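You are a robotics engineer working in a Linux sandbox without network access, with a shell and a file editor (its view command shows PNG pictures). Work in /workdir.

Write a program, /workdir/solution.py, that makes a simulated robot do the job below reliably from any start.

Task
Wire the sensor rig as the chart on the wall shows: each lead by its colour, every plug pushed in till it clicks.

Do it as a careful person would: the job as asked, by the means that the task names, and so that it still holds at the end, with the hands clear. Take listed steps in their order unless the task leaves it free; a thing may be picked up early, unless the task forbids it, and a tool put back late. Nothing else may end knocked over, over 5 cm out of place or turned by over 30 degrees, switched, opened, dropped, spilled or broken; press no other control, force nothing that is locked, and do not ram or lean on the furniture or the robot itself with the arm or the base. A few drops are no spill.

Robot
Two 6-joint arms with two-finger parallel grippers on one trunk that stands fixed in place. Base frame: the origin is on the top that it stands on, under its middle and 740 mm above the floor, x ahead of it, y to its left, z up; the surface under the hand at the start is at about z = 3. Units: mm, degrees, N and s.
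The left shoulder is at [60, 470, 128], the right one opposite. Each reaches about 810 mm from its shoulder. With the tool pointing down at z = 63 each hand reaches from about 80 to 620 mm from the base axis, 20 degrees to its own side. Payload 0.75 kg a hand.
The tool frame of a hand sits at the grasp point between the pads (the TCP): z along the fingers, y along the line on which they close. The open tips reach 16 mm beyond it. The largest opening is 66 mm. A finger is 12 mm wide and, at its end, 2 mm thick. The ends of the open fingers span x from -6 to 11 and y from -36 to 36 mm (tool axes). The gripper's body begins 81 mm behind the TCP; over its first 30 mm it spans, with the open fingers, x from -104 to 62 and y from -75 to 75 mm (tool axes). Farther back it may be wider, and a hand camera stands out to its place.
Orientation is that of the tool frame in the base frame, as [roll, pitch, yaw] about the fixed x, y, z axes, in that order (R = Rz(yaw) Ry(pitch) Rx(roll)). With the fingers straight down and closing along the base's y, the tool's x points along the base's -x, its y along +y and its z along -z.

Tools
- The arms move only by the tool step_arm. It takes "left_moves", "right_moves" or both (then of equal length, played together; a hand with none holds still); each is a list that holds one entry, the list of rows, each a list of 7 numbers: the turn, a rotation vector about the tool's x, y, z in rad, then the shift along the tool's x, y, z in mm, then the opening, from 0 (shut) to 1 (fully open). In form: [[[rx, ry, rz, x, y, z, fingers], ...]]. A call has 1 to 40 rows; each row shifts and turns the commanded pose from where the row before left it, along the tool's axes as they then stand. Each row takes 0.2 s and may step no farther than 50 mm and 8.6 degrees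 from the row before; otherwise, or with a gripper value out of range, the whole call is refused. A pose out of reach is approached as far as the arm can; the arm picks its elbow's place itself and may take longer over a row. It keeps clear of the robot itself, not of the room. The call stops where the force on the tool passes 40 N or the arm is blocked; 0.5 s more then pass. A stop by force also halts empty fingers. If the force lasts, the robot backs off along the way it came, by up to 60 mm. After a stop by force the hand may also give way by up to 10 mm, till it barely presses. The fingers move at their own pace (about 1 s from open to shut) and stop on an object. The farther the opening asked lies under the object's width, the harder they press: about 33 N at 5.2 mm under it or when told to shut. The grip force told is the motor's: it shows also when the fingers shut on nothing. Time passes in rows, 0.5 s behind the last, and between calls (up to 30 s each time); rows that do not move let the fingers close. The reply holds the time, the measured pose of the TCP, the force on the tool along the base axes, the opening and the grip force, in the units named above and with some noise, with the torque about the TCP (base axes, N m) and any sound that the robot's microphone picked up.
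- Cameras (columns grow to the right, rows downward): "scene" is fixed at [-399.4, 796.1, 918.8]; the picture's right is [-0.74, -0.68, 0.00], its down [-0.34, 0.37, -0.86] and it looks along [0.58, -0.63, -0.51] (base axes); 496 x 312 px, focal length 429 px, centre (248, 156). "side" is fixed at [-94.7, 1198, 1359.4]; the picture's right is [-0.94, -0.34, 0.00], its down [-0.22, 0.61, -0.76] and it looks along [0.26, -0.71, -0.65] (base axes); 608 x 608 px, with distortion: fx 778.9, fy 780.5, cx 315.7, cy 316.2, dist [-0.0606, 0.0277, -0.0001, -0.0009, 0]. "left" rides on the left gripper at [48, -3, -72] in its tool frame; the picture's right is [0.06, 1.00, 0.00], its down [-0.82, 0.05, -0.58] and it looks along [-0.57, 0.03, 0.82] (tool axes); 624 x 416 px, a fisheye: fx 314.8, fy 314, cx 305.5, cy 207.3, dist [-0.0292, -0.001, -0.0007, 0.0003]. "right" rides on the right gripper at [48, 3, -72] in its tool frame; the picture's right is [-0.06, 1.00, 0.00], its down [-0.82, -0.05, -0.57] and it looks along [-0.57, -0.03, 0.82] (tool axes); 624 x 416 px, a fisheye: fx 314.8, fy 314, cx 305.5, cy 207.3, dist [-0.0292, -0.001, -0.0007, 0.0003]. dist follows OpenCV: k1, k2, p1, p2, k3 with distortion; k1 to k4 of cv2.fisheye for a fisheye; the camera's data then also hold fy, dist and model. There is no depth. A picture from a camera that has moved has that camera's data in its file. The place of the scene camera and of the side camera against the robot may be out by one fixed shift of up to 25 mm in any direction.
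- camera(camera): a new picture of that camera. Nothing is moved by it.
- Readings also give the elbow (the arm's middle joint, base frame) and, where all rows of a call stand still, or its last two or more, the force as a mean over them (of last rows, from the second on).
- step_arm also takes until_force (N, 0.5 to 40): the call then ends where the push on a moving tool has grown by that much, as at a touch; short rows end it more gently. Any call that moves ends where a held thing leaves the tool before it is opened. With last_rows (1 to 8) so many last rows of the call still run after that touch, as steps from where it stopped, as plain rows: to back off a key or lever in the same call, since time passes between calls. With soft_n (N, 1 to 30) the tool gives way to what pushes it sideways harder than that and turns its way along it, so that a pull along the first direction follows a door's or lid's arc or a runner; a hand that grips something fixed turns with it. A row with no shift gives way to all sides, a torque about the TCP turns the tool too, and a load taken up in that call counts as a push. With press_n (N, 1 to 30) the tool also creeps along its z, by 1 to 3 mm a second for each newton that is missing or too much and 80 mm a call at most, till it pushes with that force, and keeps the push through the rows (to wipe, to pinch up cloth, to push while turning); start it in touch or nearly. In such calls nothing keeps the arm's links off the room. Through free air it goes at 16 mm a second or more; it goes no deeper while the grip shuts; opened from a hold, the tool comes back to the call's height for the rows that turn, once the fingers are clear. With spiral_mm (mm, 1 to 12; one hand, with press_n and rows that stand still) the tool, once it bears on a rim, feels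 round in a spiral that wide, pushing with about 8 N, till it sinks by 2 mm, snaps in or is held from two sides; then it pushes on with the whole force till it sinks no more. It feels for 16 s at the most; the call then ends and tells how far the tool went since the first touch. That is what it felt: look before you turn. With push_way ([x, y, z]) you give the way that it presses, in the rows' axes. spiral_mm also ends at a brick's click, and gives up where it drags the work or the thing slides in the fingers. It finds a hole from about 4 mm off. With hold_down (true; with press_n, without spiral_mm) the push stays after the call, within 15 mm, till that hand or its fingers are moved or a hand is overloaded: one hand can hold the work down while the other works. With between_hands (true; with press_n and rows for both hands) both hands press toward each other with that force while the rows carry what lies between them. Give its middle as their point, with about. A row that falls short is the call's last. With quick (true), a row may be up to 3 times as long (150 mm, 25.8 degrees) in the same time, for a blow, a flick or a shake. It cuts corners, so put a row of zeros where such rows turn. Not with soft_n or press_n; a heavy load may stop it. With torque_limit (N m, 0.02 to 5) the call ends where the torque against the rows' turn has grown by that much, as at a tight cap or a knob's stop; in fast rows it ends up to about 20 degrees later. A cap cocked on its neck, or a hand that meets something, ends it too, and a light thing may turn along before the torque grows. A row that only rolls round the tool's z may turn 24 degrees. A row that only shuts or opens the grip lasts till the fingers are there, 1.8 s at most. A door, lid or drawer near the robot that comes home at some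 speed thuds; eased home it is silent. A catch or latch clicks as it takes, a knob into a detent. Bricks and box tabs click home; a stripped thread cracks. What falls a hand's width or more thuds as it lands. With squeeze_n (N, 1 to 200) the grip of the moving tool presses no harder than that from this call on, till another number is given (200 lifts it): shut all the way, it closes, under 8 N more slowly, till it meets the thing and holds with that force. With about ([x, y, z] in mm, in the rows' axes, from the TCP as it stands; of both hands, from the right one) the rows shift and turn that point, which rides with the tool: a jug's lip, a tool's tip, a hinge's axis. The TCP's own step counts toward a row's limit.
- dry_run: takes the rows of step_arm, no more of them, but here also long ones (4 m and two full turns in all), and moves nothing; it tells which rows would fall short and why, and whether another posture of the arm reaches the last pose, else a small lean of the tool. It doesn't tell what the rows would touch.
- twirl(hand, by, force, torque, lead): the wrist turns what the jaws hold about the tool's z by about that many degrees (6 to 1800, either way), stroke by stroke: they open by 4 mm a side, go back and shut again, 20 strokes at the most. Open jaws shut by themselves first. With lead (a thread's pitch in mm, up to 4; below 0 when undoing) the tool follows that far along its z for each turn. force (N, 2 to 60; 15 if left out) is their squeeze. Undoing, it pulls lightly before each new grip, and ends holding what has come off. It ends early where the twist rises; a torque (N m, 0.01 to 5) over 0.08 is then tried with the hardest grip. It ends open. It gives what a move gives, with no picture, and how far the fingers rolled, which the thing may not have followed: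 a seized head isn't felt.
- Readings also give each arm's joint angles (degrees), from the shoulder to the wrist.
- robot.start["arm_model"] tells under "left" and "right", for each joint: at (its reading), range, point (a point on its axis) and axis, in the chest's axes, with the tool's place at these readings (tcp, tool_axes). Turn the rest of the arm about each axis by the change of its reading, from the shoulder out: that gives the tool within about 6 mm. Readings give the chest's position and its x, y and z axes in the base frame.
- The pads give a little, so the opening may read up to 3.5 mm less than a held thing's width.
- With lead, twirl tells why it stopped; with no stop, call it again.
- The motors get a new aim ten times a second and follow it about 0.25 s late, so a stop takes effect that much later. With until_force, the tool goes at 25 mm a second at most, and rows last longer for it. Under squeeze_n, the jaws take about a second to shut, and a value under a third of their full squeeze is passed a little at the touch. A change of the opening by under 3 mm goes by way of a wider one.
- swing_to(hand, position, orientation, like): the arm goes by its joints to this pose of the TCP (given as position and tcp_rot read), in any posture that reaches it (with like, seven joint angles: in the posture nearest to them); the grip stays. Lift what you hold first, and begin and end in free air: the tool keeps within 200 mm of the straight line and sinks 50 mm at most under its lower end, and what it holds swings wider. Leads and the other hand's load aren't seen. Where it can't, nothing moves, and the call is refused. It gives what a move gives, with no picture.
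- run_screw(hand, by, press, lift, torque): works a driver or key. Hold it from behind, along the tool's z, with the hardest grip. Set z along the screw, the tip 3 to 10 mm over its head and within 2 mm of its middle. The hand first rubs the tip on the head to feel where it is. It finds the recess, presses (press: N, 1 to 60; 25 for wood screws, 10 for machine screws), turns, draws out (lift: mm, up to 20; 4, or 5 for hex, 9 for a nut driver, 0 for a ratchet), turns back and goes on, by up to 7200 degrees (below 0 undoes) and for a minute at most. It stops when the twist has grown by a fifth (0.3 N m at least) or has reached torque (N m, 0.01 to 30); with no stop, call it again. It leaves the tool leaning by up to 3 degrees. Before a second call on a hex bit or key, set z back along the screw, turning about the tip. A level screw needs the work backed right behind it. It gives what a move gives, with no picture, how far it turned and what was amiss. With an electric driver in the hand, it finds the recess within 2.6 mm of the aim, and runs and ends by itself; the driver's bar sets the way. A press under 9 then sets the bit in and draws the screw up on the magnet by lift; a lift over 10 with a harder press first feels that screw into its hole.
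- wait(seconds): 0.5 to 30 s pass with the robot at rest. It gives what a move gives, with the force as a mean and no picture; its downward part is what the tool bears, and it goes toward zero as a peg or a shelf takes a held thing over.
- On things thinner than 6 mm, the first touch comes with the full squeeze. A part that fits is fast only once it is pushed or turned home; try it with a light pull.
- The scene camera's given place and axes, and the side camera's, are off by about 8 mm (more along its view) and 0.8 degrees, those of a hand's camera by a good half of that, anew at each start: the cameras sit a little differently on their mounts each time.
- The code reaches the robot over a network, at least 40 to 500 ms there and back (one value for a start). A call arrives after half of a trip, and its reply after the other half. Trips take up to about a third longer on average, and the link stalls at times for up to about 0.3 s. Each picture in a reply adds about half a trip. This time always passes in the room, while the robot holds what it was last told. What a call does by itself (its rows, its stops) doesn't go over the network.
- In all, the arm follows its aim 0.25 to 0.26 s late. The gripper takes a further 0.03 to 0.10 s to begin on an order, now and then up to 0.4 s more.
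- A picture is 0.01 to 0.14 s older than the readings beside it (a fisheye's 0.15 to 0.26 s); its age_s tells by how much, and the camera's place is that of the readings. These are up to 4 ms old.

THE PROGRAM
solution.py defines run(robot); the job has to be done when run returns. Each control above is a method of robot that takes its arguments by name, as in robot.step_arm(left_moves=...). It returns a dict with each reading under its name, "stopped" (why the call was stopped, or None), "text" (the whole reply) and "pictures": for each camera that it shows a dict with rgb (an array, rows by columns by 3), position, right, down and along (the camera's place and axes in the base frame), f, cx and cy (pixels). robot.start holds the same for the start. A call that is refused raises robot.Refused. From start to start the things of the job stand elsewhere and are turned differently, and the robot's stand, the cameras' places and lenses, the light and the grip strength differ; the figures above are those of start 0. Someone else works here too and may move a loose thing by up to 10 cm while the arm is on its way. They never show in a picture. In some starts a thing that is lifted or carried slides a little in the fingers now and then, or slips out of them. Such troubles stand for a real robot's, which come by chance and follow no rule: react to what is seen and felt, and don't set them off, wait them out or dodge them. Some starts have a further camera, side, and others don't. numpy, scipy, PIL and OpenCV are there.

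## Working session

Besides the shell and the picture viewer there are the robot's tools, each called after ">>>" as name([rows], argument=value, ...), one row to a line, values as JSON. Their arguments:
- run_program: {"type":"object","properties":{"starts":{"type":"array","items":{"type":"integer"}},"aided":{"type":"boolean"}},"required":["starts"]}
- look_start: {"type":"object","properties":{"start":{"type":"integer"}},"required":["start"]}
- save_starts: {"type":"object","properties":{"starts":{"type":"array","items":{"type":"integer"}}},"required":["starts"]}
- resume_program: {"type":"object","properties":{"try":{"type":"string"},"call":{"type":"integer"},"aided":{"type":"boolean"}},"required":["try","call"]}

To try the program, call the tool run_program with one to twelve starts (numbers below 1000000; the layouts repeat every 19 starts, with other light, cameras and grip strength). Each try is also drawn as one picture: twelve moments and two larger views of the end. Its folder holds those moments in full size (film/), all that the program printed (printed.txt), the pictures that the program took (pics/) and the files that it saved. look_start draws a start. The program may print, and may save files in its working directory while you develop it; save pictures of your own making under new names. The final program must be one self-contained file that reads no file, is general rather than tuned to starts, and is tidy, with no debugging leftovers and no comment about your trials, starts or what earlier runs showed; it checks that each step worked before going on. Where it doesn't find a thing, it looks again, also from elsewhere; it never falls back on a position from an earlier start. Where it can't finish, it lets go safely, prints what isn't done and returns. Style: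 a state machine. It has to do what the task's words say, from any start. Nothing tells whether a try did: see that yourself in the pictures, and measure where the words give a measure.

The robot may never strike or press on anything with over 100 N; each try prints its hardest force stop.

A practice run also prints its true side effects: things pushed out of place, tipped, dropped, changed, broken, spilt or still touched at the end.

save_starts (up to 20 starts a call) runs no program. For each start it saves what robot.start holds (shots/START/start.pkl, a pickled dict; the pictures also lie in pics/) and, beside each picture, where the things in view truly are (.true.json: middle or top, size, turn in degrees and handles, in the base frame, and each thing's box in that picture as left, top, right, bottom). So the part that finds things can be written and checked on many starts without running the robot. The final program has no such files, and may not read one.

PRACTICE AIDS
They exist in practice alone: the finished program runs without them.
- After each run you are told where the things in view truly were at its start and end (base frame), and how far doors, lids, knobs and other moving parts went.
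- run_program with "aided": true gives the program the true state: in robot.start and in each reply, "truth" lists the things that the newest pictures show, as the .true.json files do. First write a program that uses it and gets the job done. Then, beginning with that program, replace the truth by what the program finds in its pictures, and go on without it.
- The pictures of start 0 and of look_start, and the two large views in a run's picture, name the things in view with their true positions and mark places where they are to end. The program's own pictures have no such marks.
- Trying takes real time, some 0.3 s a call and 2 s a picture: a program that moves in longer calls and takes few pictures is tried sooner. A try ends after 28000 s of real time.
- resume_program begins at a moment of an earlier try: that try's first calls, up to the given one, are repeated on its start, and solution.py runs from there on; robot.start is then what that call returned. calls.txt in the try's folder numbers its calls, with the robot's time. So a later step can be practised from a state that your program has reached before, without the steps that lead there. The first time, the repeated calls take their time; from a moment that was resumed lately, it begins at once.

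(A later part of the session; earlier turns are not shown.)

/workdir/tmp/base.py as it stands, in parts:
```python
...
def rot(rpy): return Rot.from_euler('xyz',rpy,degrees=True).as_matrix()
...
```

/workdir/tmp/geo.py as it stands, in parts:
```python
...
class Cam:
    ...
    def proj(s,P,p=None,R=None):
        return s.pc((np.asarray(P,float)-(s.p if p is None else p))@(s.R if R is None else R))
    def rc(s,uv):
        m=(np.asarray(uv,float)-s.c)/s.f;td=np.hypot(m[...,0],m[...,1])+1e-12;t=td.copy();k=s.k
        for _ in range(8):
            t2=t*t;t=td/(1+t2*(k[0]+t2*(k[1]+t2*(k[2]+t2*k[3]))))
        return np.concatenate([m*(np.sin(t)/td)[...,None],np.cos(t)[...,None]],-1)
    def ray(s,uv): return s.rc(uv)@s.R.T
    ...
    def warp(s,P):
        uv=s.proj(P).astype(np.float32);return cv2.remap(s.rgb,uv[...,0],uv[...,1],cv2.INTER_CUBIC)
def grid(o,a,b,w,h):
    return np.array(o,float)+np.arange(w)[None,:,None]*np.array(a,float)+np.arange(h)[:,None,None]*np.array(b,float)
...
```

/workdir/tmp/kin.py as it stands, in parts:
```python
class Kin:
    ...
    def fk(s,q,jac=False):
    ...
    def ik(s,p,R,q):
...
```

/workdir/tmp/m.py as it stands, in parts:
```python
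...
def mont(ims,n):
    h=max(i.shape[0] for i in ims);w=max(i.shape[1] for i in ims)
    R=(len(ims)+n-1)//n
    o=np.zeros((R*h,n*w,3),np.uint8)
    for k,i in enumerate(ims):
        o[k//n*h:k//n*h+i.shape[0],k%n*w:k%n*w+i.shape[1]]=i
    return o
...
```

>>> run_program(starts=[0,4,7], aided=true)

```text
start 0: the program ran to its end; ended at 228 s after 179 calls; force stops 0; side effects: none; picture: runs/004_start0/film.png
truly, at the start (base frame, mm): yellow lead middle [345.0, -97.0, 6.0]; yellow plug middle [469.0, -75.0, 11.0], turned -100.0 degrees; yellow plug middle [456.0, -158.0, 11.0], turned -100.0 degrees; blue lead middle [354.0, 9.0, 6.0]; blue plug middle [474.0, 51.0, 11.0], turned -90.0 degrees; blue plug middle [474.0, -33.0, 11.0], turned -90.0 degrees; orange lead middle [226.0, -284.0, 6.0]; orange plug middle [353.0, -292.0, 11.0], turned -113.0 degrees; orange plug middle [320.0, -369.0, 11.0], turned -113.0 degrees; green lead middle [349.0, -261.0, 7.0]; green plug middle [473.0, -221.0, 11.0], turned -98.0 degrees; green plug middle [461.0, -305.0, 11.0], turned -98.0 degrees; black loupe middle [260.0, 410.0, 20.0], turned -90.0 degrees; red caddy middle [450.0, 290.0, 15.0], turned -90.0 degrees; orange oilstone middle [250.0, 338.0, 13.0], turned 0.0 degrees; marking blue tin middle [260.0, 255.0, 16.0], turned -90.0 degrees
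truly, at the end (base frame, mm): yellow lead middle [345.0, -97.0, 6.0]; yellow plug middle [469.0, -75.0, 11.0], turned -100.0 degrees; yellow plug middle [456.0, -158.0, 11.0], turned -100.0 degrees; blue lead middle [354.0, 9.0, 6.0]; blue plug middle [474.0, 51.0, 11.0], turned -90.0 degrees; blue plug middle [474.0, -33.0, 11.0], turned -90.0 degrees; orange lead middle [226.0, -284.0, 6.0]; orange plug middle [353.0, -292.0, 11.0], turned -113.0 degrees; orange plug middle [320.0, -369.0, 11.0], turned -113.0 degrees; green lead middle [349.0, -261.0, 7.0]; green plug middle [473.0, -221.0, 11.0], turned -98.0 degrees; green plug middle [461.0, -305.0, 11.0], turned -98.0 degrees; black loupe middle [260.0, 410.0, 20.0], turned -90.0 degrees; orange oilstone middle [250.0, 338.0, 13.0], turned 0.0 degrees; marking blue tin middle [260.0, 255.0, 16.0], turned -90.0 degrees; red caddy middle [450.0, 290.0, 15.0], turned -90.0 degrees
179.57] err [  0.25  -0.04 -15.67] rerr [ 1.92 -0.27  0.13] F [3.2, -7.3, 0.7] gap 65.8 0.1 None []
t=201.3 cmd [312.25 -90.44 180.75] err [ -0.65  -0.76 -21.25] rerr [ 2.37 -0.15  0.01] F [4.9, -15.8, 2.5] gap 65.8 0.0 None []
t=202.7 cmd [314.89 -90.33 177.31] err [ -1.59  -0.97 -18.71] rerr [ 2.16 -0.16  0.02] F [4.4, -14.4, 3.0] gap 65.8 0.0 None []
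t=204.1 cmd [306.74 -95.93 177.43] err [  1.66   3.03 -14.43] rerr [ 2.04 -0.22 -0.12] F [-2.9, 9.6, -3.7] gap 65.8 0.0 None []
t=205.5 cmd [307.21 -94.9  177.59] err [  1.19   1.9  -14.09] rerr [ 2.04 -0.22 -0.02] F [-1.5, 5.5, -2.5] gap 65.8 0.1 None []
t=206.9 cmd [310.08 -95.74 176.68] err [-1.28  1.14 -8.28] rerr [ 1.35 -0.47  0.01] F [-4.5, 13.9, -3.6] gap 65.8 0.1 None []
t=208.4 cmd [313.91 -99.85 168.99] err [-2.11  2.65 -9.69] rerr [ 1.68 -0.39  0.05] F [-4.2, 12.7, -2.7] gap 65.8 0.1 None []
t=209.8 cmd [312.32 -99.71 166.41] err [-0.02  0.51 -6.61] rerr [ 1.23 -0.52 -0.13] F [1.4, -4.0, 3.5] gap 65.8 0.0 None []
t=211.2 cmd [ 311.25 -100.71  164.06] err [ 1.15  1.31 -4.56] rerr [ 1.19 -0.62 -0.13] F [0.3, 1.0, 1.4] gap 65.8 0.1 None []
t=212.6 cmd [ 304.58 -102.79  162.92] err [ 3.72  2.49 -9.92] rerr [ 1.47 -0.41  0.06] F [0.5, -1.0, 1.0] gap 65.8 0.0 None []
t=214.0 cmd [ 306.47 -102.23  161.84] err [ 1.83  1.93 -8.94] rerr [ 1.47 -0.41 -0.04] F [-2.5, 6.8, -1.5] gap 65.8 0.0 None []
t=215.4 cmd [ 303.9  -100.11  166.13] err [  3.5    1.01 -16.53] rerr [ 2.   -0.31  0.08] F [3.7, -11.1, 1.6] gap 65.8 0.1 None []
t=216.7 cmd [305.64 -98.71 172.21] err [  1.26   1.61 -18.41] rerr [ 2.25 -0.19  0.37] F [-2.1, 5.7, -3.6] gap 65.8 0.1 None []
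t=218.1 cmd [305.61 -99.18 171.3 ] err [  1.29   1.98 -17.  ] rerr [ 2.25 -0.19  0.37] F [-1.7, 4.5, -3.6] gap 65.8 0.0 None []
t=219.5 cmd [304.07 -92.64 168.95] err [  0.83  -0.26 -19.95] rerr [ 2.49 -0.1  -0.25] F [4.7, -16.2, 2.6] gap 65.8 0.1 None []
t=220.9 cmd [304.12 -98.98 169.84] err [ 1.98  3.58 -7.94] rerr [ 1.43 -0.5   0.16] F [-4.0, 14.1, -3.4] gap 65.8 0.0 None []
t=222.3 cmd [305.45 -99.35 171.07] err [ 1.15  2.55 -7.77] rerr [ 1.35 -0.46  0.41] F [-4.0, 13.8, -3.5] gap 65.8 0.1 None []
t=223.7 cmd [307.61 -98.   175.  ] err [-1.01  1.1  -8.2 ] rerr [ 1.43 -0.5   0.16] F [-5.3, 13.9, -3.0] gap 65.8 0.2 None []
t=225.1 cmd [311.12 -99.38 173.46] err [-0.92  1.28 -8.06] rerr [ 1.35 -0.47  0.01] F [-4.4, 13.1, -3.6] gap 65.8 0.1 None []
t=228.3 cmd [330. 380. 250.] err [-0.2 -0.2 -0.3] rerr [ 0.4 -0.1 -0.1] F [3.2, -2.7, 0.8] gap 65.8 0.1 None []

start 4: the program ran to its end; ended at 197 s after 179 calls; force stops 0; side effects: none; picture: runs/004_start4/film.png
truly, at the start (base frame, mm): yellow lead middle [265.0, -129.0, 6.0]; yellow plug middle [383.0, -83.0, 11.0], turned -88.0 degrees; yellow plug middle [386.0, -167.0, 11.0], turned -88.0 degrees; blue lead middle [243.0, 8.0, 6.0]; blue plug middle [365.0, 43.0, 11.0], turned -93.0 degrees; blue plug middle [360.0, -41.0, 11.0], turned -93.0 degrees; orange lead middle [271.0, -353.0, 6.0]; orange plug middle [397.0, -366.0, 11.0], turned -115.0 degrees; orange plug middle [362.0, -442.0, 11.0], turned -115.0 degrees; green lead middle [214.0, -228.0, 6.0]; green plug middle [341.0, -228.0, 11.0], turned -110.0 degrees; green plug middle [313.0, -307.0, 11.0], turned -110.0 degrees; small oiler middle [210.0, 180.0, 59.0], turned -90.0 degrees; marking blue tin middle [210.0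, 255.0, 16.0], turned -90.0 degrees; red caddy middle [400.0, 290.0, 15.0], turned -90.0 degrees; orange oilstone middle [200.0, 338.0, 13.0], turned 0.0 degrees
truly, at the end (base frame, mm): yellow lead middle [265.0, -129.0, 6.0]; yellow plug middle [383.0, -83.0, 11.0], turned -88.0 degrees; yellow plug middle [386.0, -167.0, 11.0], turned -88.0 degrees; blue lead middle [243.0, 8.0, 6.0]; blue plug middle [365.0, 43.0, 11.0], turned -93.0 degrees; blue plug middle [360.0, -41.0, 11.0], turned -93.0 degrees; orange lead middle [271.0, -353.0, 6.0]; orange plug middle [397.0, -366.0, 11.0], turned -115.0 degrees; orange plug middle [362.0, -442.0, 11.0], turned -115.0 degrees; green lead middle [214.0, -228.0, 6.0]; green plug middle [341.0, -228.0, 11.0], turned -110.0 degrees; green plug middle [313.0, -307.0, 11.0], turned -110.0 degrees; red caddy middle [400.0, 290.0, 15.0], turned -90.0 degrees; orange oilstone middle [200.0, 338.0, 13.0], turned 0.0 degrees; marking blue tin middle [210.0, 255.0, 16.0], turned -90.0 degrees; small oiler middle [210.0, 180.0, 59.0], turned -90.0 degrees
 None []
t=171.9 cmd [ 280.28 -100.4   196.62] err [-2.78  1.8   2.08] rerr [ 0.13 -0.16 -0.03] F [-4.7, 15.3, -5.1] gap 65.9 0.1 None []
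t=173.1 cmd [ 282.11 -102.09  196.56] err [-3.31  1.79  1.74] rerr [ 0.13 -0.16 -0.03] F [-3.9, 16.7, -5.6] gap 65.9 0.0 None []
t=174.3 cmd [ 279.81 -106.58  198.98] err [0.59 2.08 2.02] rerr [ 0.13 -0.16  0.37] F [-4.3, 16.8, -6.0] gap 65.9 0.0 None []
t=175.5 cmd [ 285.7  -102.98  200.21] err [-2.5  -0.72  0.89] rerr [ 0.13 -0.16  0.17] F [-0.1, -0.8, 0.9] gap 65.9 0.0 None []
t=176.8 cmd [ 285.63 -102.62  199.98] err [-2.33 -1.58  0.92] rerr [ 0.05 -0.13  0.02] F [2.5, -10.4, 4.7] gap 65.9 0.1 None []
t=178.0 cmd [288.31 -99.49 202.35] err [-1.61 -2.51 -6.15] rerr [0.61 0.07 0.05] F [3.9, -15.4, 4.4] gap 65.9 0.1 None []
t=179.2 cmd [285.92 -99.13 202.35] err [ 0.48 -1.37 -9.15] rerr [ 0.94  0.15 -0.01] F [6.1, -17.7, 4.8] gap 65.9 0.0 None []
t=180.4 cmd [288.6  -98.86 200.97] err [-2.1  -1.84 -8.27] rerr [ 0.9   0.05 -0.11] F [6.0, -18.0, 4.6] gap 65.9 0.0 None []
t=181.7 cmd [289.8  -93.22 202.84] err [-1.8  -1.28 -8.64] rerr [ 0.9   0.05 -0.11] F [4.8, -17.9, 4.8] gap 65.9 0.0 None []
t=182.9 cmd [293.76 -93.05 197.42] err [-2.16 -1.65 -7.12] rerr [ 0.69  0.03 -0.1 ] F [5.3, -16.3, 3.7] gap 65.9 0.1 None []
t=184.1 cmd [291.04 -94.92 197.8 ] err [ 0.36  1.62 -6.9 ] rerr [1.06 0.21 0.13] F [-2.3, 4.4, -3.8] gap 65.9 0.2 None []
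t=185.4 cmd [291.97 -92.85 197.61] err [-0.37 -1.35 -5.91] rerr [ 0.69  0.03 -0.  ] F [5.0, -15.6, 3.6] gap 65.9 0.0 None []
t=186.6 cmd [296.28 -94.11 196.  ] err [-2.58  0.51 -4.4 ] rerr [0.65 0.16 0.05] F [-2.2, 3.6, -2.5] gap 65.9 0.0 None []
t=187.8 cmd [297.55 -95.48 193.77] err [-3.35  1.18 -1.67] rerr [ 0.41  0.05 -0.04] F [-2.5, 7.6, -2.3] gap 65.9 0.1 None []
t=189.1 cmd [294.37 -95.2  188.11] err [ 0.13 -0.6  -2.21] rerr [ 0.21  0.02 -0.23] F [3.9, -10.8, 3.6] gap 65.9 0.0 None []
t=190.3 cmd [292.77 -96.7  184.33] err [ 2.03  0.8  -0.73] rerr [ 0.09 -0.04  0.02] F [3.3, -8.2, 3.6] gap 65.9 0.0 None []
t=191.5 cmd [290.54 -97.39 184.28] err [ 2.66  1.29 -0.78] rerr [ 0.21  0.02 -0.03] F [0.4, -1.1, 0.1] gap 65.9 0.0 None []
t=192.7 cmd [294.32 -96.27 181.62] err [-0.82 -0.83  2.18] rerr [-0.15 -0.15 -0.07] F [0.7, -2.1, 2.2] gap 65.9 0.1 None []
t=193.9 cmd [290.48 -93.09 187.81] err [ 2.42 -2.41 -8.81] rerr [ 0.61  0.07 -0.05] F [4.7, -15.5, 2.8] gap 65.9 0.0 None []
t=197.0 cmd [330. 380. 250.] err [ 0.8 -1.  -6.4] rerr [-0.9  0.5  0. ] F [2.9, -2.4, -0.4] gap 65.9 0.0 None []

start 7: the program ran to its end; ended at 256 s after 179 calls; force stops 0; side effects: none; picture: runs/004_start7/film.png
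truly, at the start (base frame, mm): yellow lead middle [182.0, -163.0, 6.0]; yellow plug middle [297.0, -111.0, 11.0], turned -85.0 degrees; yellow plug middle [304.0, -194.0, 11.0], turned -85.0 degrees; blue lead middle [242.0, 29.0, 6.0]; blue plug middle [368.0, 43.0, 11.0], turned -103.0 degrees; blue plug middle [349.0, -39.0, 11.0], turned -103.0 degrees; orange lead middle [274.0, -342.0, 8.0]; orange plug middle [397.0, -375.0, 11.0], turned -122.0 degrees; orange plug middle [350.0, -443.0, 11.0], turned -125.0 degrees; green lead middle [302.0, -265.0, 6.0]; green plug middle [392.0, -176.0, 11.0], turned -65.0 degrees; green plug middle [428.0, -252.0, 11.0], turned -65.0 degrees; black loupe middle [210.0, 410.0, 20.0], turned -90.0 degrees; red caddy middle [400.0, 290.0, 15.0], turned -90.0 degrees; orange oilstone middle [200.0, 338.0, 13.0], turned 0.0 degrees; marking blue tin middle [210.0, 255.0, 16.0], turned -90.0 degrees
truly, at the end (base frame, mm): yellow lead middle [182.0, -163.0, 6.0]; yellow plug middle [297.0, -111.0, 11.0], turned -85.0 degrees; yellow plug middle [304.0, -194.0, 11.0], turned -85.0 degrees; blue lead middle [242.0, 29.0, 6.0]; blue plug middle [368.0, 43.0, 11.0], turned -103.0 degrees; blue plug middle [349.0, -39.0, 11.0], turned -103.0 degrees; orange lead middle [274.0, -342.0, 8.0]; orange plug middle [397.0, -375.0, 11.0], turned -122.0 degrees; orange plug middle [350.0, -443.0, 11.0], turned -125.0 degrees; green lead middle [302.0, -265.0, 6.0]; green plug middle [392.0, -176.0, 11.0], turned -65.0 degrees; green plug middle [428.0, -252.0, 11.0], turned -65.0 degrees; black loupe middle [210.0, 410.0, 20.0], turned -90.0 degrees; red caddy middle [400.0, 290.0, 15.0], turned -90.0 degrees; orange oilstone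 middle [200.0, 338.0, 13.0], turned 0.0 degrees; marking blue tin middle [210.0, 255.0, 16.0], turned -90.0 degrees
0.6  -9.12] rerr [ 1.47 -0.63 -0.1 ] F [-4.2, 13.9, -5.1] gap 65.9 0.1 None []
t=226.7 cmd [ 282.11 -102.09  196.56] err [-2.81 -0.41 -9.36] rerr [ 1.43 -0.72 -0.19] F [-5.5, 14.4, -4.5] gap 65.9 0.0 None []
t=228.2 cmd [ 279.81 -106.58  198.98] err [ 0.59  1.48 -9.58] rerr [ 1.48 -0.63  0.2 ] F [-4.3, 15.2, -3.9] gap 65.9 0.1 None []
t=229.7 cmd [ 285.7  -102.98  200.21] err [ -2.8   -1.92 -11.61] rerr [ 1.47 -0.63 -0.1 ] F [1.9, -7.7, 3.2] gap 65.9 0.1 None []
t=231.3 cmd [ 285.63 -102.62  199.98] err [ -2.63  -2.18 -11.58] rerr [ 1.47 -0.63 -0.1 ] F [2.1, -6.6, 3.2] gap 65.9 0.0 None []
t=232.8 cmd [288.31 -99.49 202.35] err [ -2.71  -3.71 -16.05] rerr [ 1.84 -0.46 -0.16] F [2.2, -11.3, 3.4] gap 65.9 0.0 None []
t=234.3 cmd [285.92 -99.13 202.35] err [ -0.52  -3.07 -22.25] rerr [ 2.57 -0.35 -0.25] F [5.1, -16.2, 3.5] gap 65.9 0.1 None []
t=235.9 cmd [288.6  -98.86 200.97] err [ -3.6   -3.04 -21.67] rerr [ 2.57 -0.35 -0.35] F [4.3, -16.8, 4.6] gap 65.9 0.1 None []
t=237.4 cmd [289.8  -93.22 202.84] err [ -2.5   -4.38 -21.94] rerr [ 2.57 -0.35 -0.35] F [4.7, -17.0, 5.0] gap 65.9 0.0 None []
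t=238.9 cmd [293.76 -93.05 197.42] err [ -2.66  -2.95 -20.92] rerr [ 2.49 -0.32 -0.3 ] F [1.4, -8.5, 0.0] gap 65.9 0.0 None []
t=240.5 cmd [291.04 -94.92 197.8 ] err [  0.06  -0.98 -20.9 ] rerr [ 2.49 -0.31 -0.2 ] F [2.5, -5.5, -1.4] gap 65.9 0.1 None []
t=242.0 cmd [291.97 -92.85 197.61] err [ -1.07  -2.75 -21.31] rerr [ 2.49 -0.32 -0.4 ] F [3.6, -16.5, 2.3] gap 65.9 0.0 None []
t=243.5 cmd [296.28 -94.11 196.  ] err [ -3.48  -1.09 -16.3 ] rerr [ 2.16 -0.39 -0.13] F [-2.4, 6.7, -4.4] gap 65.9 0.0 None []
t=245.1 cmd [297.55 -95.48 193.77] err [ -2.75   0.08 -11.27] rerr [ 1.72 -0.52 -0.11] F [-3.9, 9.3, -3.6] gap 65.9 0.0 None []
t=246.6 cmd [294.37 -95.2  188.11] err [  0.53  -1.2  -13.41] rerr [ 1.88 -0.37 -0.16] F [3.1, -9.4, 2.5] gap 65.9 0.1 None []
t=248.1 cmd [292.77 -96.7  184.33] err [  2.23   0.3  -16.53] rerr [ 2.08 -0.35 -0.07] F [3.4, -12.1, 2.3] gap 65.9 0.1 None []
t=249.7 cmd [290.54 -97.39 184.28] err [  3.96   1.39 -16.48] rerr [ 2.2  -0.29 -0.03] F [-0.3, 2.9, -2.9] gap 65.9 0.0 None []
t=251.2 cmd [294.32 -96.27 181.62] err [ -0.12  -0.43 -16.22] rerr [ 2.08 -0.35 -0.17] F [3.3, -11.0, 2.1] gap 65.9 0.2 None []
t=252.7 cmd [290.48 -93.09 187.81] err [  3.02  -0.31 -20.21] rerr [ 2.33 -0.24 -0.09] F [4.4, -14.4, 2.3] gap 65.9 0.0 None []
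t=256.0 cmd [330. 380. 250.] err [-1.2 -1.2 -4.6] rerr [ 0.4  0.4 -0.1] F [1.1, -1.2, -2.6] gap 65.9 0.0 None []
```

```bash
cd /workdir; cat > tmp/t2.py <<'E'
exec(open('tmp/geo.py').read());exec(open('tmp/base.py').read());exec(open('tmp/kin.py').read())
W,H=300,220
canvas=np.full((6*H,6*W,3),255,np.uint8)
for si,st in enumerate((0,4,7)):
    D=pickle.load(open(f'runs/004_start{st}/log.pkl','rb'))
    for hi,side in enumerate(('right','left')):
        K=Kin(D['start'],side);E=[];TAU=[];FE=[];Q=[];big=[]
        for r in D['rec']:
            if r['side']!=side: continue
            rd=r['read'];q=np.radians(rd[side+'_joint angles'])[K.idx]
            p,R,J=K.fk(q,True);pm=np.array(rd[side+'_position']);Rm=rot(rd[side+'_tcp_rot'])
            FE.append(np.r_[pm-p,np.degrees(Rot.from_matrix(Rm@R.T).as_rotvec())])
            qc,_=K.ik(r['p'],r['R'],q);qm,_=K.ik(pm,Rm,q)
            E.append(np.degrees(qc-qm));Q.append(q);big.append(r['pic'] is not None)
            TAU.append(J.T@np.r_[np.array(rd[side+'_mean force'])/1000,rd[side+'_ft_torque']])
        E,TAU,FE=map(np.array,(E,TAU,FE))
        print(st,side,'fk err max',np.abs(FE).max(0),'\n   lag lo',np.percentile(E,3,0),'hi',np.percentile(E,97,0))
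        for j in range(6):
            x0,y0=j*W,(si*2+hi)*H
            cv2.rectangle(canvas,(x0,y0),(x0+W,y0+H),(0,0,0));cv2.line(canvas,(x0+W//2,y0),(x0+W//2,y0+H),(200,200,200));cv2.line(canvas,(x0,y0+H//2),(x0+W,y0+H//2),(200,200,200))
            for e,t,b in zip(E[:,j],TAU[:,j],big):
                cv2.circle(canvas,(int(x0+W/2+e*60),int(y0+H/2-t*(25 if j<3 else 150))),2,(0,0,255) if b else (255,0,0),-1)
cv2.imwrite('tmp/a.png',canvas)
E
python3 tmp/t2.py
```

```text
0 right fk err max [0.68 0.49 0.74 0.13 0.11 0.13] 
   lag lo [-0.54 -1.32 -1.22 -0.04 -0.76 -0.87] hi [0.42 0.49 0.62 0.96 0.24 0.48]
0 left fk err max [0.85 0.73 0.88 0.14 0.09 0.14] 
   lag lo [-0.5  -2.32 -1.17  0.65 -0.91 -0.68] hi [ 0.39 -0.08  1.22  1.14  0.21  0.33]
4 right fk err max [0.58 0.48 0.73 0.13 0.16 0.13] 
   lag lo [-0.52 -1.48 -1.23  0.26 -0.76 -1.04] hi [0.61 0.6  0.59 1.15 0.5  0.2 ]
4 left fk err max [0.62 0.61 0.79 0.12 0.11 0.13] 
   lag lo [-0.34 -1.44 -1.72 -0.47 -0.65 -0.47] hi [0.31 1.14 1.12 0.34 0.57 0.47]
7 right fk err max [0.82 0.68 0.78 0.12 0.13 0.12] 
   lag lo [-0.59 -1.52 -1.12 -0.11 -0.54 -0.85] hi [0.53 0.56 0.73 0.96 0.41 0.66]
7 left fk err max [0.57 0.57 1.   0.14 0.1  0.13] 
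   lag lo [-0.7  -2.45 -1.06  0.51 -0.96 -0.83] hi [ 0.26 -0.15  0.75  1.19  0.21  0.39]
```

View /workdir/tmp/a.png

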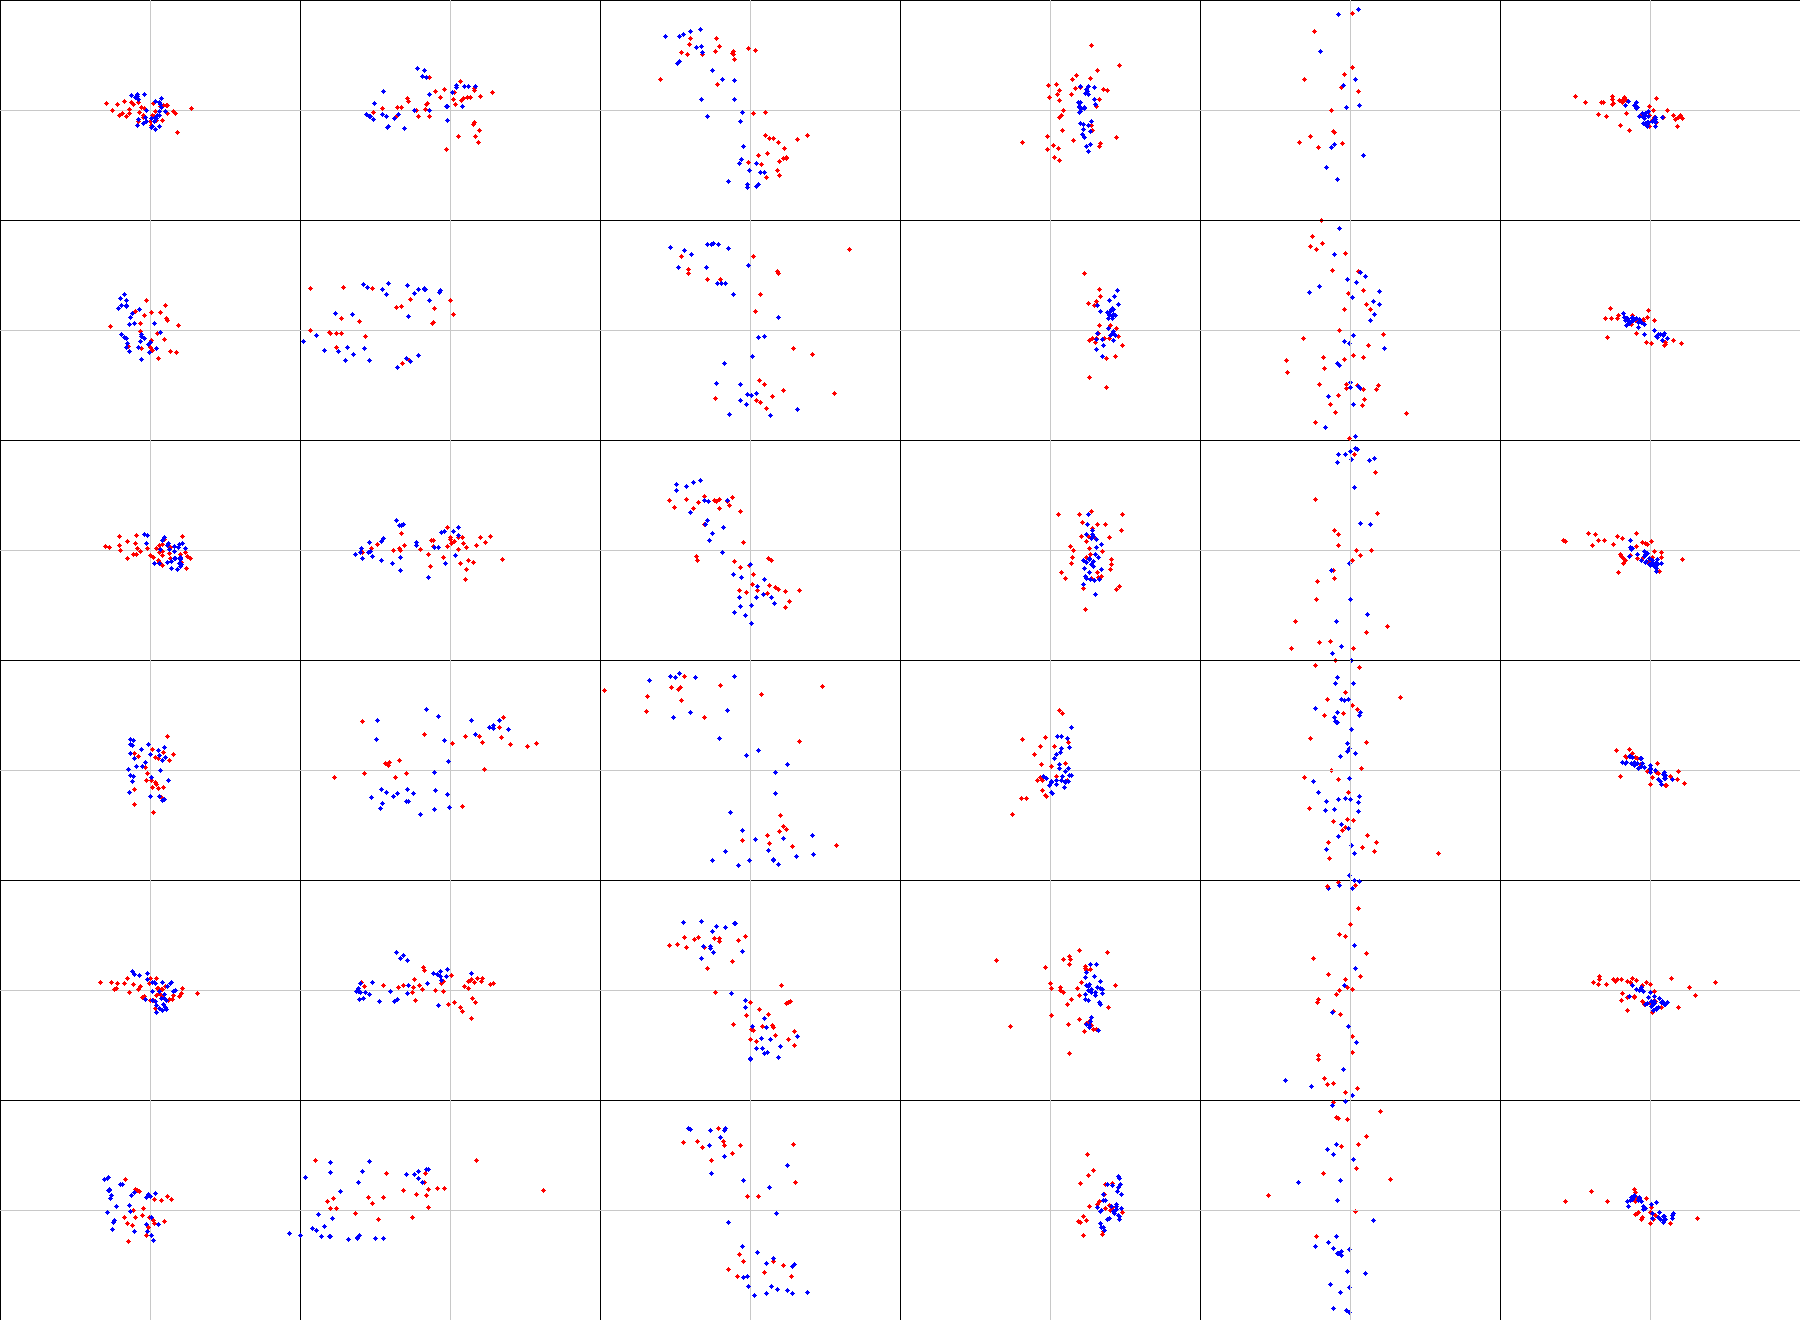

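```bash
cd /workdir; cat > tmp/t2.py <<'E'
exec(open('tmp/geo.py').read());exec(open('tmp/base.py').read());exec(open('tmp/kin.py').read())
W,H=300,250
canvas=np.full((4*H,6*W,3),255,np.uint8)
for si,st in enumerate((0,4)):
    D=pickle.load(open(f'runs/004_start{st}/log.pkl','rb'))
    for hi,side in enumerate(('right','left')):
        K=Kin(D['start'],side);C=[];M=[];big=[]
        for r in D['rec']:
            if r['side']!=side: continue
            rd=r['read'];q=np.radians(rd[side+'_joint angles'])[K.idx]
            pm=np.array(rd[side+'_position']);Rm=rot(rd[side+'_tcp_rot'])
            qc,_=K.ik(r['p'],r['R'],q);qm,_=K.ik(pm,Rm,q)
            C.append(np.degrees(qc));M.append(np.degrees(q));big.append(r['pic'] is not None)
        C,M,big=map(np.array,(C,M,big));C=C[-31:];M=M[-31:]
        for j in range(6):
            x0,y0=j*W,(si*2+hi)*H
            cv2.rectangle(canvas,(x0,y0),(x0+W,y0+H),(0,0,0))
            m=C[:,j].mean();sc=110/np.abs(np.r_[C[:,j],M[:,j]]-m).max()
            for A,col in ((C,(0,0,255)),(M,(255,0,0))):
                cv2.polylines(canvas,[np.c_[x0+10+np.arange(31)*9,y0+H/2-(A[:,j]-m)*sc].astype(np.int32)],False,col,1,cv2.LINE_AA)
            cv2.putText(canvas,f'+-{110/sc:.1f}',(x0+5,y0+15),0,.5,(0,0,0))
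cv2.imwrite('tmp/a.png',canvas)
E
python3 tmp/t2.py
```

```text
(no output)
```

View /workdir/tmp/a.png

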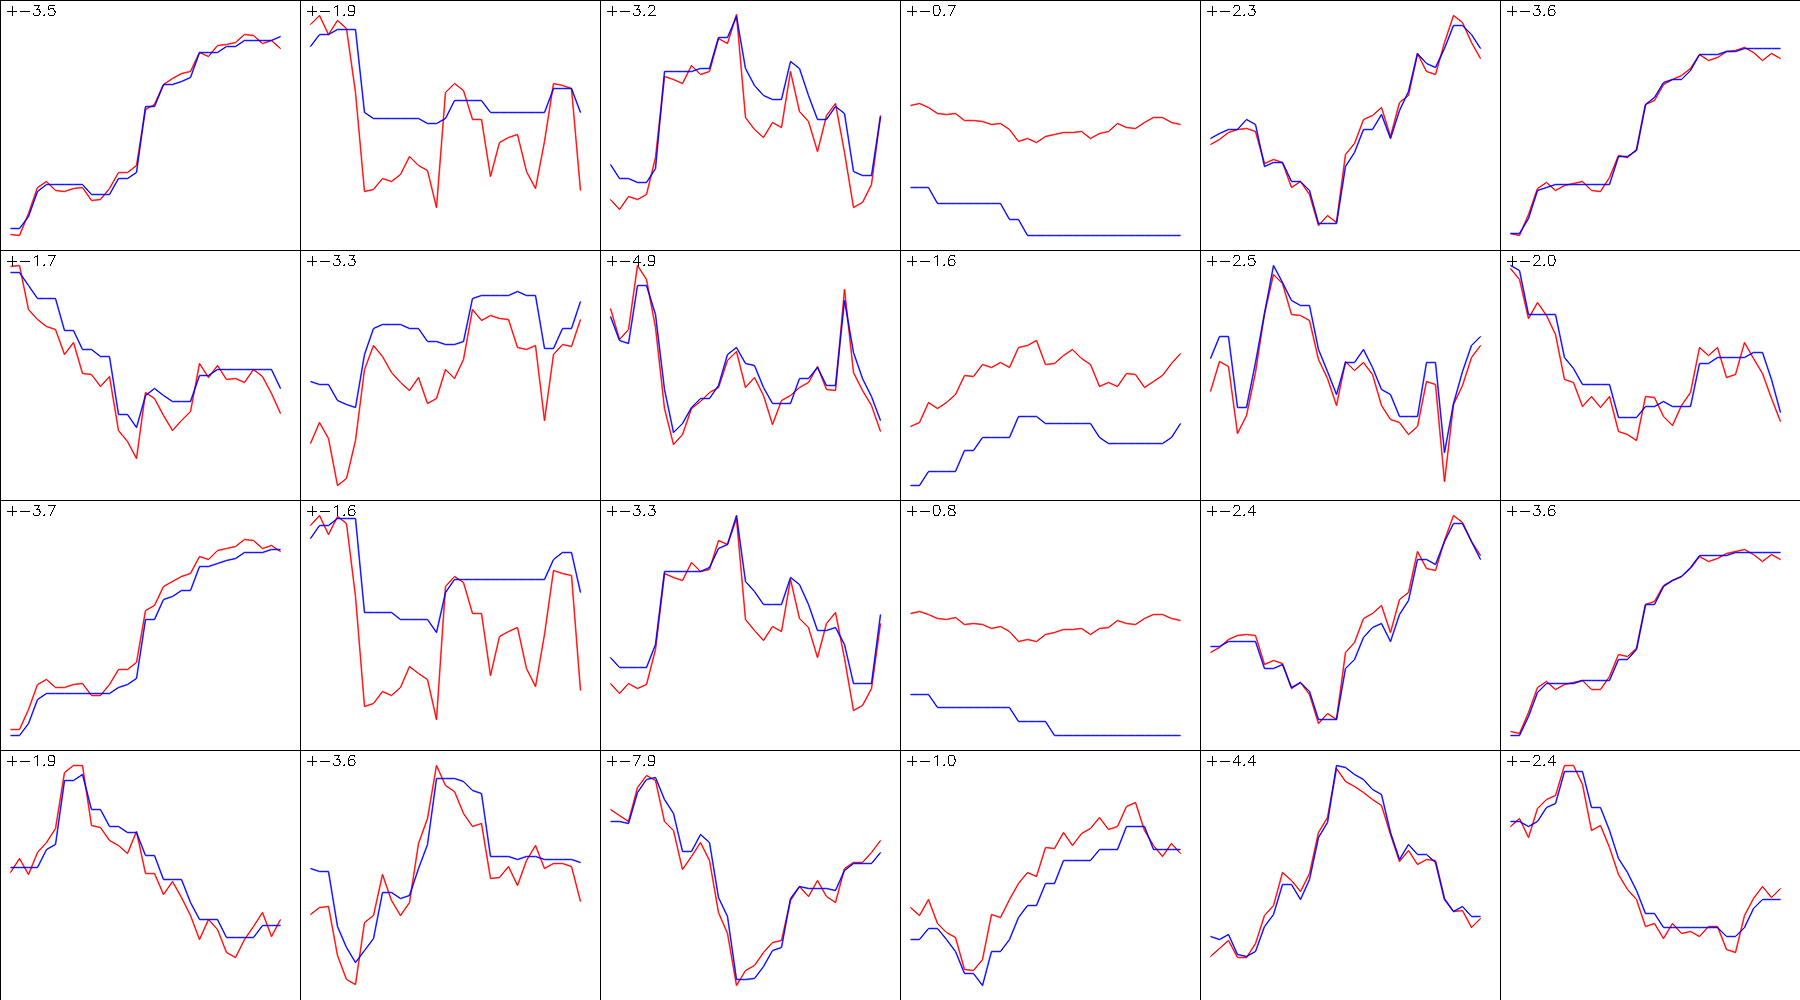

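```bash
cd /workdir; cat > tmp/rig0.py <<'E'
import itertools
SY=np.array([240,150,67.5,22.5,-22.5,-67.5,-150,-240.])
def rigframe(x,y,yaw,z=50):
    return np.array([x,y,z],float),Rot.from_euler('z',yaw,degrees=True).as_matrix()
def ring_response(g,s):
    # g: grey face picture, s px per mm
    n=int(11*s)+1;y,x=np.mgrid[-n:n+1,-n:n+1]/s;r=np.hypot(x,y);a=np.arctan2(y,x)
    f=lambda k:cv2.filter2D(g,-1,(k/k.sum()).astype(np.float32))
    c=f(r<3.6);ann=(r>7.8)&(r<10)
    m=np.min([f(ann&(np.cos(a-k*np.pi/4)>.9)) for k in range(8)],0)
    return (m-c)/(m+c+20)
def candidates(c,o,A,half=380,up=90):
    g=c.warp(grid(o+A@[0,half,up],-A[:,1],-A[:,2],2*half,2*up)).astype(np.float32).mean(2)
    resp=np.max([ring_response(g,s) for s in (.8,.9,1,1.12,1.25)],0)
    resp=cv2.GaussianBlur(resp,(0,0),.8)
    v,u=np.nonzero((resp==ndi.maximum_filter(resp,13))&(resp>.15))
    k=np.argsort(-resp[v,u])[:30];u,v=u[k],v[k]
    P=o+np.c_[0*u,half-u,up-v]@A.T
    return c.proj(P),resp[v,u]
def moved(c,d): return c.p+d[:3],Rot.from_rotvec(d[3:6]).as_matrix()@c.R
def numjac(f,x,h):
    f0=f(x);return f0,np.array([(f(x+np.eye(len(x))[i]*h[i])-f0)/h[i] for i in range(len(x))]).T
H6=np.r_[[.1]*3,[1e-4]*3]
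def match_row(c,S,uv,sc,sig):
    f0,J=numjac(lambda d:c.proj(S,*moved(c,d)).ravel(),np.zeros(6),H6)
    f0=f0.reshape(-1,2);J=(J*sig).reshape(-1,2,6)
    best=(-1e9,None)
    pairs=[(i,k) for i in range(len(S)) for k in range(len(uv)) if (lambda r:r@np.linalg.solve(J[i]@J[i].T+9*np.eye(2),r))(uv[k]-f0[i])<12]
    for a,b in itertools.combinations(pairs,2):
        if a[0]==b[0] or a[1]==b[1] or abs(a[0]-b[0])>3: continue
        M=[a,b]
        for it in range(4):
            I,Kk=np.array(M).T;Jm=J[I].reshape(-1,6);r=(uv[Kk]-f0[I]).ravel()
            C=np.linalg.inv(Jm.T@Jm/4+np.eye(6));x=C@Jm.T@r/4
            if x@x>40: break
            pr=f0+J@x;d=uv[None]-pr[:,None];W=np.linalg.inv(J@C@J.transpose(0,2,1)+4*np.eye(2))
            m=np.einsum('ika,iab,ikb->ik',d,W,d);M2=[(i,m[i].argmin()) for i in range(len(S)) if m[i].min()<9]
            if len(M2)<=len(M): break
            M=M2
        score=sum(5+6*sc[k] for _,k in M)-.5*x@x-.5*np.sum((r-Jm@x)**2)/4
        if score>best[0]: best=(score,M,x*sig)
    return best
def centre(c,uv,o,A,p,R):
    # sub-pixel socket centre by radial symmetry in the face plane
    r=c.rc(uv)@R.T;P=p+r*((o-p)@A[:,0])/(r@A[:,0])
    for _ in range(3):
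        G=grid(P+A@[0,13,13],-A[:,1]*.25,-A[:,2]*.25,105,105);q=c.proj(G,p,R).astype(np.float32)
        g=cv2.GaussianBlur(cv2.remap(c.rgb,q[...,0],q[...,1],cv2.INTER_CUBIC).astype(np.float32).mean(2),(0,0),1.5)
        gy,gx=np.gradient(g);y,x=(np.mgrid[:105,:105]-52)*.25;rr=np.hypot(x,y)+1e-6;m=np.hypot(gx,gy)+1e-6
        w=m**2*(rr<12)*(rr>2.5)*(np.abs(gx*x+gy*y)/m/rr>.8)
        n=np.stack([gy/m,-gx/m],-1).reshape(-1,2);w=w.ravel();b=(n*np.stack([x,y],-1).reshape(-1,2)).sum(1)
        d=np.linalg.solve((n*w[:,None]).T@n,(n*w[:,None]).T@b);P=P-A[:,1]*d[0]-A[:,2]*d[1]
    return c.proj(P,p,R)
E
cat > tmp/t3.py <<'E'
exec(open('tmp/geo.py').read());exec(open('tmp/rig0.py').read())
import time
for st,g in ((0,(545,-200,-3)),(4,(490,-200,0)),(7,(490,-200,0))):
    D=pickle.load(open(f'runs/004_start{st}/log.pkl','rb'))
    o,A=rigframe(*g);S=o+SY[:,None]*A[:,1];out=[];t=time.time()
    for n,r in enumerate(D['rec']):
        if r['pic'] is None: continue
        c=Cam(r['pic']);uv,sc=candidates(c,o,A)
        b=match_row(c,S,uv,sc,np.r_[15,15,8,[.05]*3])
        if b[1] is None or len(b[1])<3: out.append('-');continue
        p,R=moved(c,b[2]);r['sock']={i:centre(c,uv[k],o,A,p,R) for i,k in b[1]};r['d0']=b[2]
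        out.append(f"{len(b[1])}:{b[2][0]:.0f},{b[2][1]:.0f}")
    print(st,' '.join(out),time.time()-t)
    pickle.dump(D,open(f'tmp/d{st}.pkl','wb'))
E
python3 tmp/t3.py
```

```text
0 3:-9,10 4:11,7 - 5:12,10 4:9,10 4:12,9 5:15,7 8:10,7 3:10,8 - 3:14,4 4:17,4 6:12,4 5:22,12 5:14,8 4:16,5 5:18,8 5:12,4 3:17,8 4:16,13 4:11,11 6:17,7 5:17,6 3:22,2 5:24,2 6:19,11 4:19,4 3:22,2 5:17,8 6:23,10 4:21,4 5:18,3 4:17,-0 4:24,2 - 3:25,2 3:-7,-1 4:29,-1 - - 3:30,5 6:27,10 3:25,-1 3:24,-1 - 4:26,3 - 3:16,-11 3:26,-3 4:27,8 4:19,-4 3:26,-2 3:12,-7 3:21,-6 4:24,3 4:28,7 4:23,1 6:26,6 16.766391038894653
4 3:13,7 - 4:9,8 4:9,5 - 5:13,11 5:10,5 7:8,6 3:11,7 3:15,4 3:14,2 4:13,3 4:7,6 3:10,-3 5:8,6 5:11,4 4:13,2 4:13,1 4:11,6 6:12,5 3:12,8 6:8,4 4:14,-0 3:12,1 4:12,-2 5:12,3 5:11,3 3:13,3 5:7,5 4:10,0 5:13,2 4:8,2 4:12,-2 5:13,2 4:12,4 - - 4:7,-1 4:7,-0 - - 3:3,-6 - 4:8,-1 7:5,1 3:7,-4 4:7,-1 3:8,-3 6:8,-2 3:6,-1 - 4:16,8 4:8,-1 5:4,-2 3:8,-2 - - 6:10,0 16.729262351989746
7 - 5:2,-3 3:-2,1 7:2,-5 4:-3,1 4:8,-29 6:-2,-1 8:-2,-2 3:3,-1 3:3,-1 - 3:3,-10 8:-3,-4 3:-3,-6 4:-2,0 4:-1,-2 6:3,-4 4:1,-4 4:2,-5 5:3,-3 3:2,1 6:-3,-6 4:2,-4 3:6,-13 4:2,-10 5:-1,-2 5:-0,-3 3:3,-8 5:-3,-4 5:1,-1 5:2,-3 4:-2,-5 4:3,-10 3:2,-4 3:2,-4 - - 3:12,5 - 3:8,4 - 3:11,-1 3:11,5 4:12,3 6:11,3 4:11,4 3:11,5 - - 3:10,3 3:10,3 - 3:9,3 4:10,4 3:11,5 - 3:11,4 5:13,6 15.386405229568481
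```

```bash
cd /workdir; cat > tmp/plug0.py <<'E'
HUES=dict(blue=220,green=135,yellow=54,orange=20)
def chroma(rgb,name):
    f=rgb.astype(np.float32)
    a=f[...,0]-.5*(f[...,1]+f[...,2]);b=.866*(f[...,1]-f[...,2]);h=np.radians(HUES[name])
    al=a*np.cos(h)+b*np.sin(h);ac=np.abs(-a*np.sin(h)+b*np.cos(h))
    return np.maximum(al-2.5*np.maximum(ac-.2*al-3,0),0).astype(np.float32)
def balance(rgb):
    f=rgb[::3,::3].reshape(-1,3).astype(np.float32);m=f.mean(1);k=(m>80)&(m<235)&(np.ptp(f,axis=1)<.25*m)
    g=np.median(f[k]/m[k,None],0) if k.sum()>50 else np.ones(3)
    return rgb.astype(np.float32)/g.astype(np.float32)
SHAPE=np.array([7.1,21.,10.,3.8])   # radius, cylinder length, taper length, rear radius; origin at the front rim
def axes(d):
    y=np.cross([0,0,1.],d);y/=np.linalg.norm(y);return np.c_[d,y,np.cross(d,y)]
def body(shape,idx,ang):
    r=np.array([shape[0],shape[0],shape[3]])[idx];s=np.array([0,-shape[1],-shape[1]-shape[2]])[idx]
    return np.stack([s,r*np.cos(ang),r*np.sin(ang)],-1)
IDX=np.repeat([0,1,2],48);ANG=np.tile(np.arange(48)*np.pi/24,3)
def outline(P,d,eye,shape=SHAPE,n=72):
    A=axes(d);M=body(shape,IDX,ANG);W=P+M@A.T-eye
    z=W.mean(0);z/=np.linalg.norm(z);x=np.cross(z,A[:,1]);x/=np.linalg.norm(x);y=np.cross(z,x)
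    q=np.c_[W@x,W@y]/(W@z)[:,None]
    h=cv2.convexHull((q*1000).astype(np.float32),returnPoints=False).ravel();h2=np.roll(h,-1)
    e=q[h2]-q[h];l=np.linalg.norm(e,axis=1);cs=np.r_[0,np.cumsum(l)];t=(np.arange(n)+.5)/n*cs[-1]
    k=np.searchsorted(cs,t)-1;w=(t-cs[k])/l[k]
    nr=np.c_[e[k,1],-e[k,0]]/l[k,None];nr*=np.sign(((q[h[k]]-q.mean(0))*nr).sum(1))[:,None]
    return h[k],h2[k],w,nr[:,:1]*x+nr[:,1:]*y
def olpts(P,d,o,shape=SHAPE):
    M=body(shape,IDX,ANG);return P+(M[o[0]]*(1-o[2])[:,None]+M[o[1]]*o[2][:,None])@axes(d).T
def find_edges(img,u0,u1,reach,sign=-1,mingrad=0):
    # search along u0->u1 (pixel positions 1 mm apart) for the steepest step
    nv=u1-u0;sc=np.linalg.norm(nv,axis=1);nv=nv/sc[:,None]
    R=np.maximum(reach*np.median(sc),2.5);t=np.arange(-R-3,R+3.01,.5)
    q=(u0[:,None]+nv[:,None]*t[None,:,None]).astype(np.float32)
    pr=cv2.remap(img,q[...,0],q[...,1],cv2.INTER_LINEAR,borderValue=float('nan'))
    g=ndi.gaussian_filter1d(pr,1.5,axis=1,order=1)*2*np.reshape(sign,(-1,1))
    g=np.nan_to_num(g);gw=(g*np.exp(-.5*(t/R)**2))[:,6:-6];k=gw.argmax(1)+6;i=np.arange(len(k))
    for _ in range(2): k=np.clip(k+np.where(g[i,k+1]>g[i,k],1,np.where(g[i,k-1]>g[i,k],-1,0)),4,len(t)-5)
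    a,b,c=g[i,k-1],g[i,k],g[i,k+1];off=np.clip(.5*(a-c)/np.minimum(a-2*b+c,-1e-6),-1,1)
    return u0+nv*(t[k]+off*.5)[:,None],nv,b,np.nan_to_num(pr[i,k-4]),np.nan_to_num(pr[i,k+4],nan=1e3)
def fit_plug(c,img,P,d,p,R,sig=(30,30,30,.3,.1),shape=SHAPE):
    P0,d0=P.copy(),d.copy();A0=axes(d0);x=np.zeros(5);sig=np.array(sig)
    def pose(x):
        d=d0+A0[:,1]*x[3]+A0[:,2]*x[4];d/=np.linalg.norm(d);return P0+x[:3]+(d-d0)*12,d
    for reach in (5,4,3,2,1.2,1):
        P,d=pose(x);o=outline(P,d,p,shape);X=olpts(P,d,o,shape)
        e,nv,st,inn,out=find_edges(img,c.proj(X,p,R),c.proj(X+o[3],p,R),reach)
        ok=(st>2)&(inn>12)&(out<.6*inn)
        if ok.sum()<15: return None
        for _ in range(2):
            r,J=numjac(lambda x:((c.proj(olpts(*pose(x),o,shape),p,R)-e)*nv).sum(1),x,[.05,.05,.05,1e-3,1e-3])
            s=max(.35,1.5*np.median(np.abs(r[ok])));w=ok/(1+(r/s)**2/2)**2/s**2
            Hs=(J*w[:,None]).T@J+np.diag(sig**-2.);x=x-np.linalg.solve(Hs,(J*w[:,None]).T@r+x/sig**2)
    good=ok&(np.abs(r)<1)
    return dict(P=pose(x)[0],d=pose(x)[1],frac=good.mean(),rms=np.sqrt(np.mean(r[good]**2)) if good.any() else 9,o=[a[good] for a in o],e=e[good],nv=nv[good])
E
cat > tmp/t4.py <<'E'
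exec(open('tmp/geo.py').read());exec(open('tmp/rig0.py').read());exec(open('tmp/plug0.py').read())
def truth(st):
    T={}
    for c in ('scene','side','right','left'):
        for t in json.load(open(f'shots/{st}/pics/000_{c}.true.json'))['things']:
            if 'plug' in t['name']:
                a=np.radians(t['yaw']+90);T[tuple(t['centre'])]=(t['name'].split()[0],np.array(t['centre'])-[0,0,.4],np.array([np.cos(a),np.sin(a),0]))
    return list(T.values())
tiles=[]
for st in (0,4,7):
    D=pickle.load(open(f'tmp/d{st}.pkl','rb'));T=truth(st);D['T']=T;cnt=[]
    for r in D['rec']:
        if r['pic'] is None: continue
        c=Cam(r['pic']);b=balance(c.rgb);r['plugs']={};ch={n:chroma(b,n) for n in HUES}
        for i,(n,C,d) in enumerate(T):
            u=c.proj(C-10*d)
            dist=np.linalg.norm(C-c.p)
            if not(20<u[0]<604 and 10<u[1]<406) or dist>330 or (C-c.p)@d<10: continue
            px=315/dist;dt=cv2.distanceTransform((ch[n]>22).astype(np.uint8),cv2.DIST_L2,5)
            yy,xx=np.mgrid[:416,:624];m=(dt>4.5*px)&(dt<9.5*px)
            lab,k=ndi.label(m)
            if not k: continue
            cs=np.array(ndi.center_of_mass(m,lab,range(1,k+1)))[:,::-1];j=np.linalg.norm(cs-u,axis=1).argmin()
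            if np.linalg.norm(cs[j]-u)>25*px: continue
            P=c.p+c.ray(cs[j])*np.linalg.norm(C-10*d-c.p)+12*d
            f=fit_plug(c,ch[n],P,d,c.p,c.R)
            if f and f['frac']>.6:
                r['plugs'][i]=f
                if dist<150 and len(tiles)<24 and np.random.rand()<.3:
                    s=4;u=cs[j];M=np.array([[s,0,150-s*u[0]],[0,s,150-s*u[1]]]);im=cv2.warpAffine(c.rgb,M,(300,300),flags=cv2.INTER_CUBIC)
                    o=outline(f['P'],f['d'],c.p);q=c.proj(olpts(f['P'],f['d'],o))
                    for a in q@M[:,:2].T+M[:,2]: cv2.circle(im,tuple(np.round(a).astype(int)),1,(255,0,255),-1)
                    tiles.append(im)
            cnt.append(round(f['frac'],1) if f else 0)
    print(st,np.unique(cnt,return_counts=True))
    pickle.dump(D,open(f'tmp/d{st}.pkl','wb'))
import sys;sys.path.insert(0,'tmp');from m import mont
cv2.imwrite('tmp/a.png',mont(tiles[:12],6)[...,::-1])
E
python3 tmp/t4.py
```

```text
0 (array([0.2, 0.3, 0.4, 0.5, 0.6, 0.7, 0.8, 0.9, 1. ]), array([ 3,  5,  1,  2,  8,  7, 20, 66, 92]))
4 (array([0.2, 0.3, 0.4, 0.5, 0.6, 0.7, 0.8, 0.9, 1. ]), array([ 3,  6,  4,  6, 11, 13, 48, 55, 72]))
7 (array([0.2, 0.3, 0.4, 0.5, 0.6, 0.7, 0.8, 0.9, 1. ]), array([ 2,  1,  3,  4,  3,  9, 38, 53, 82]))
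```

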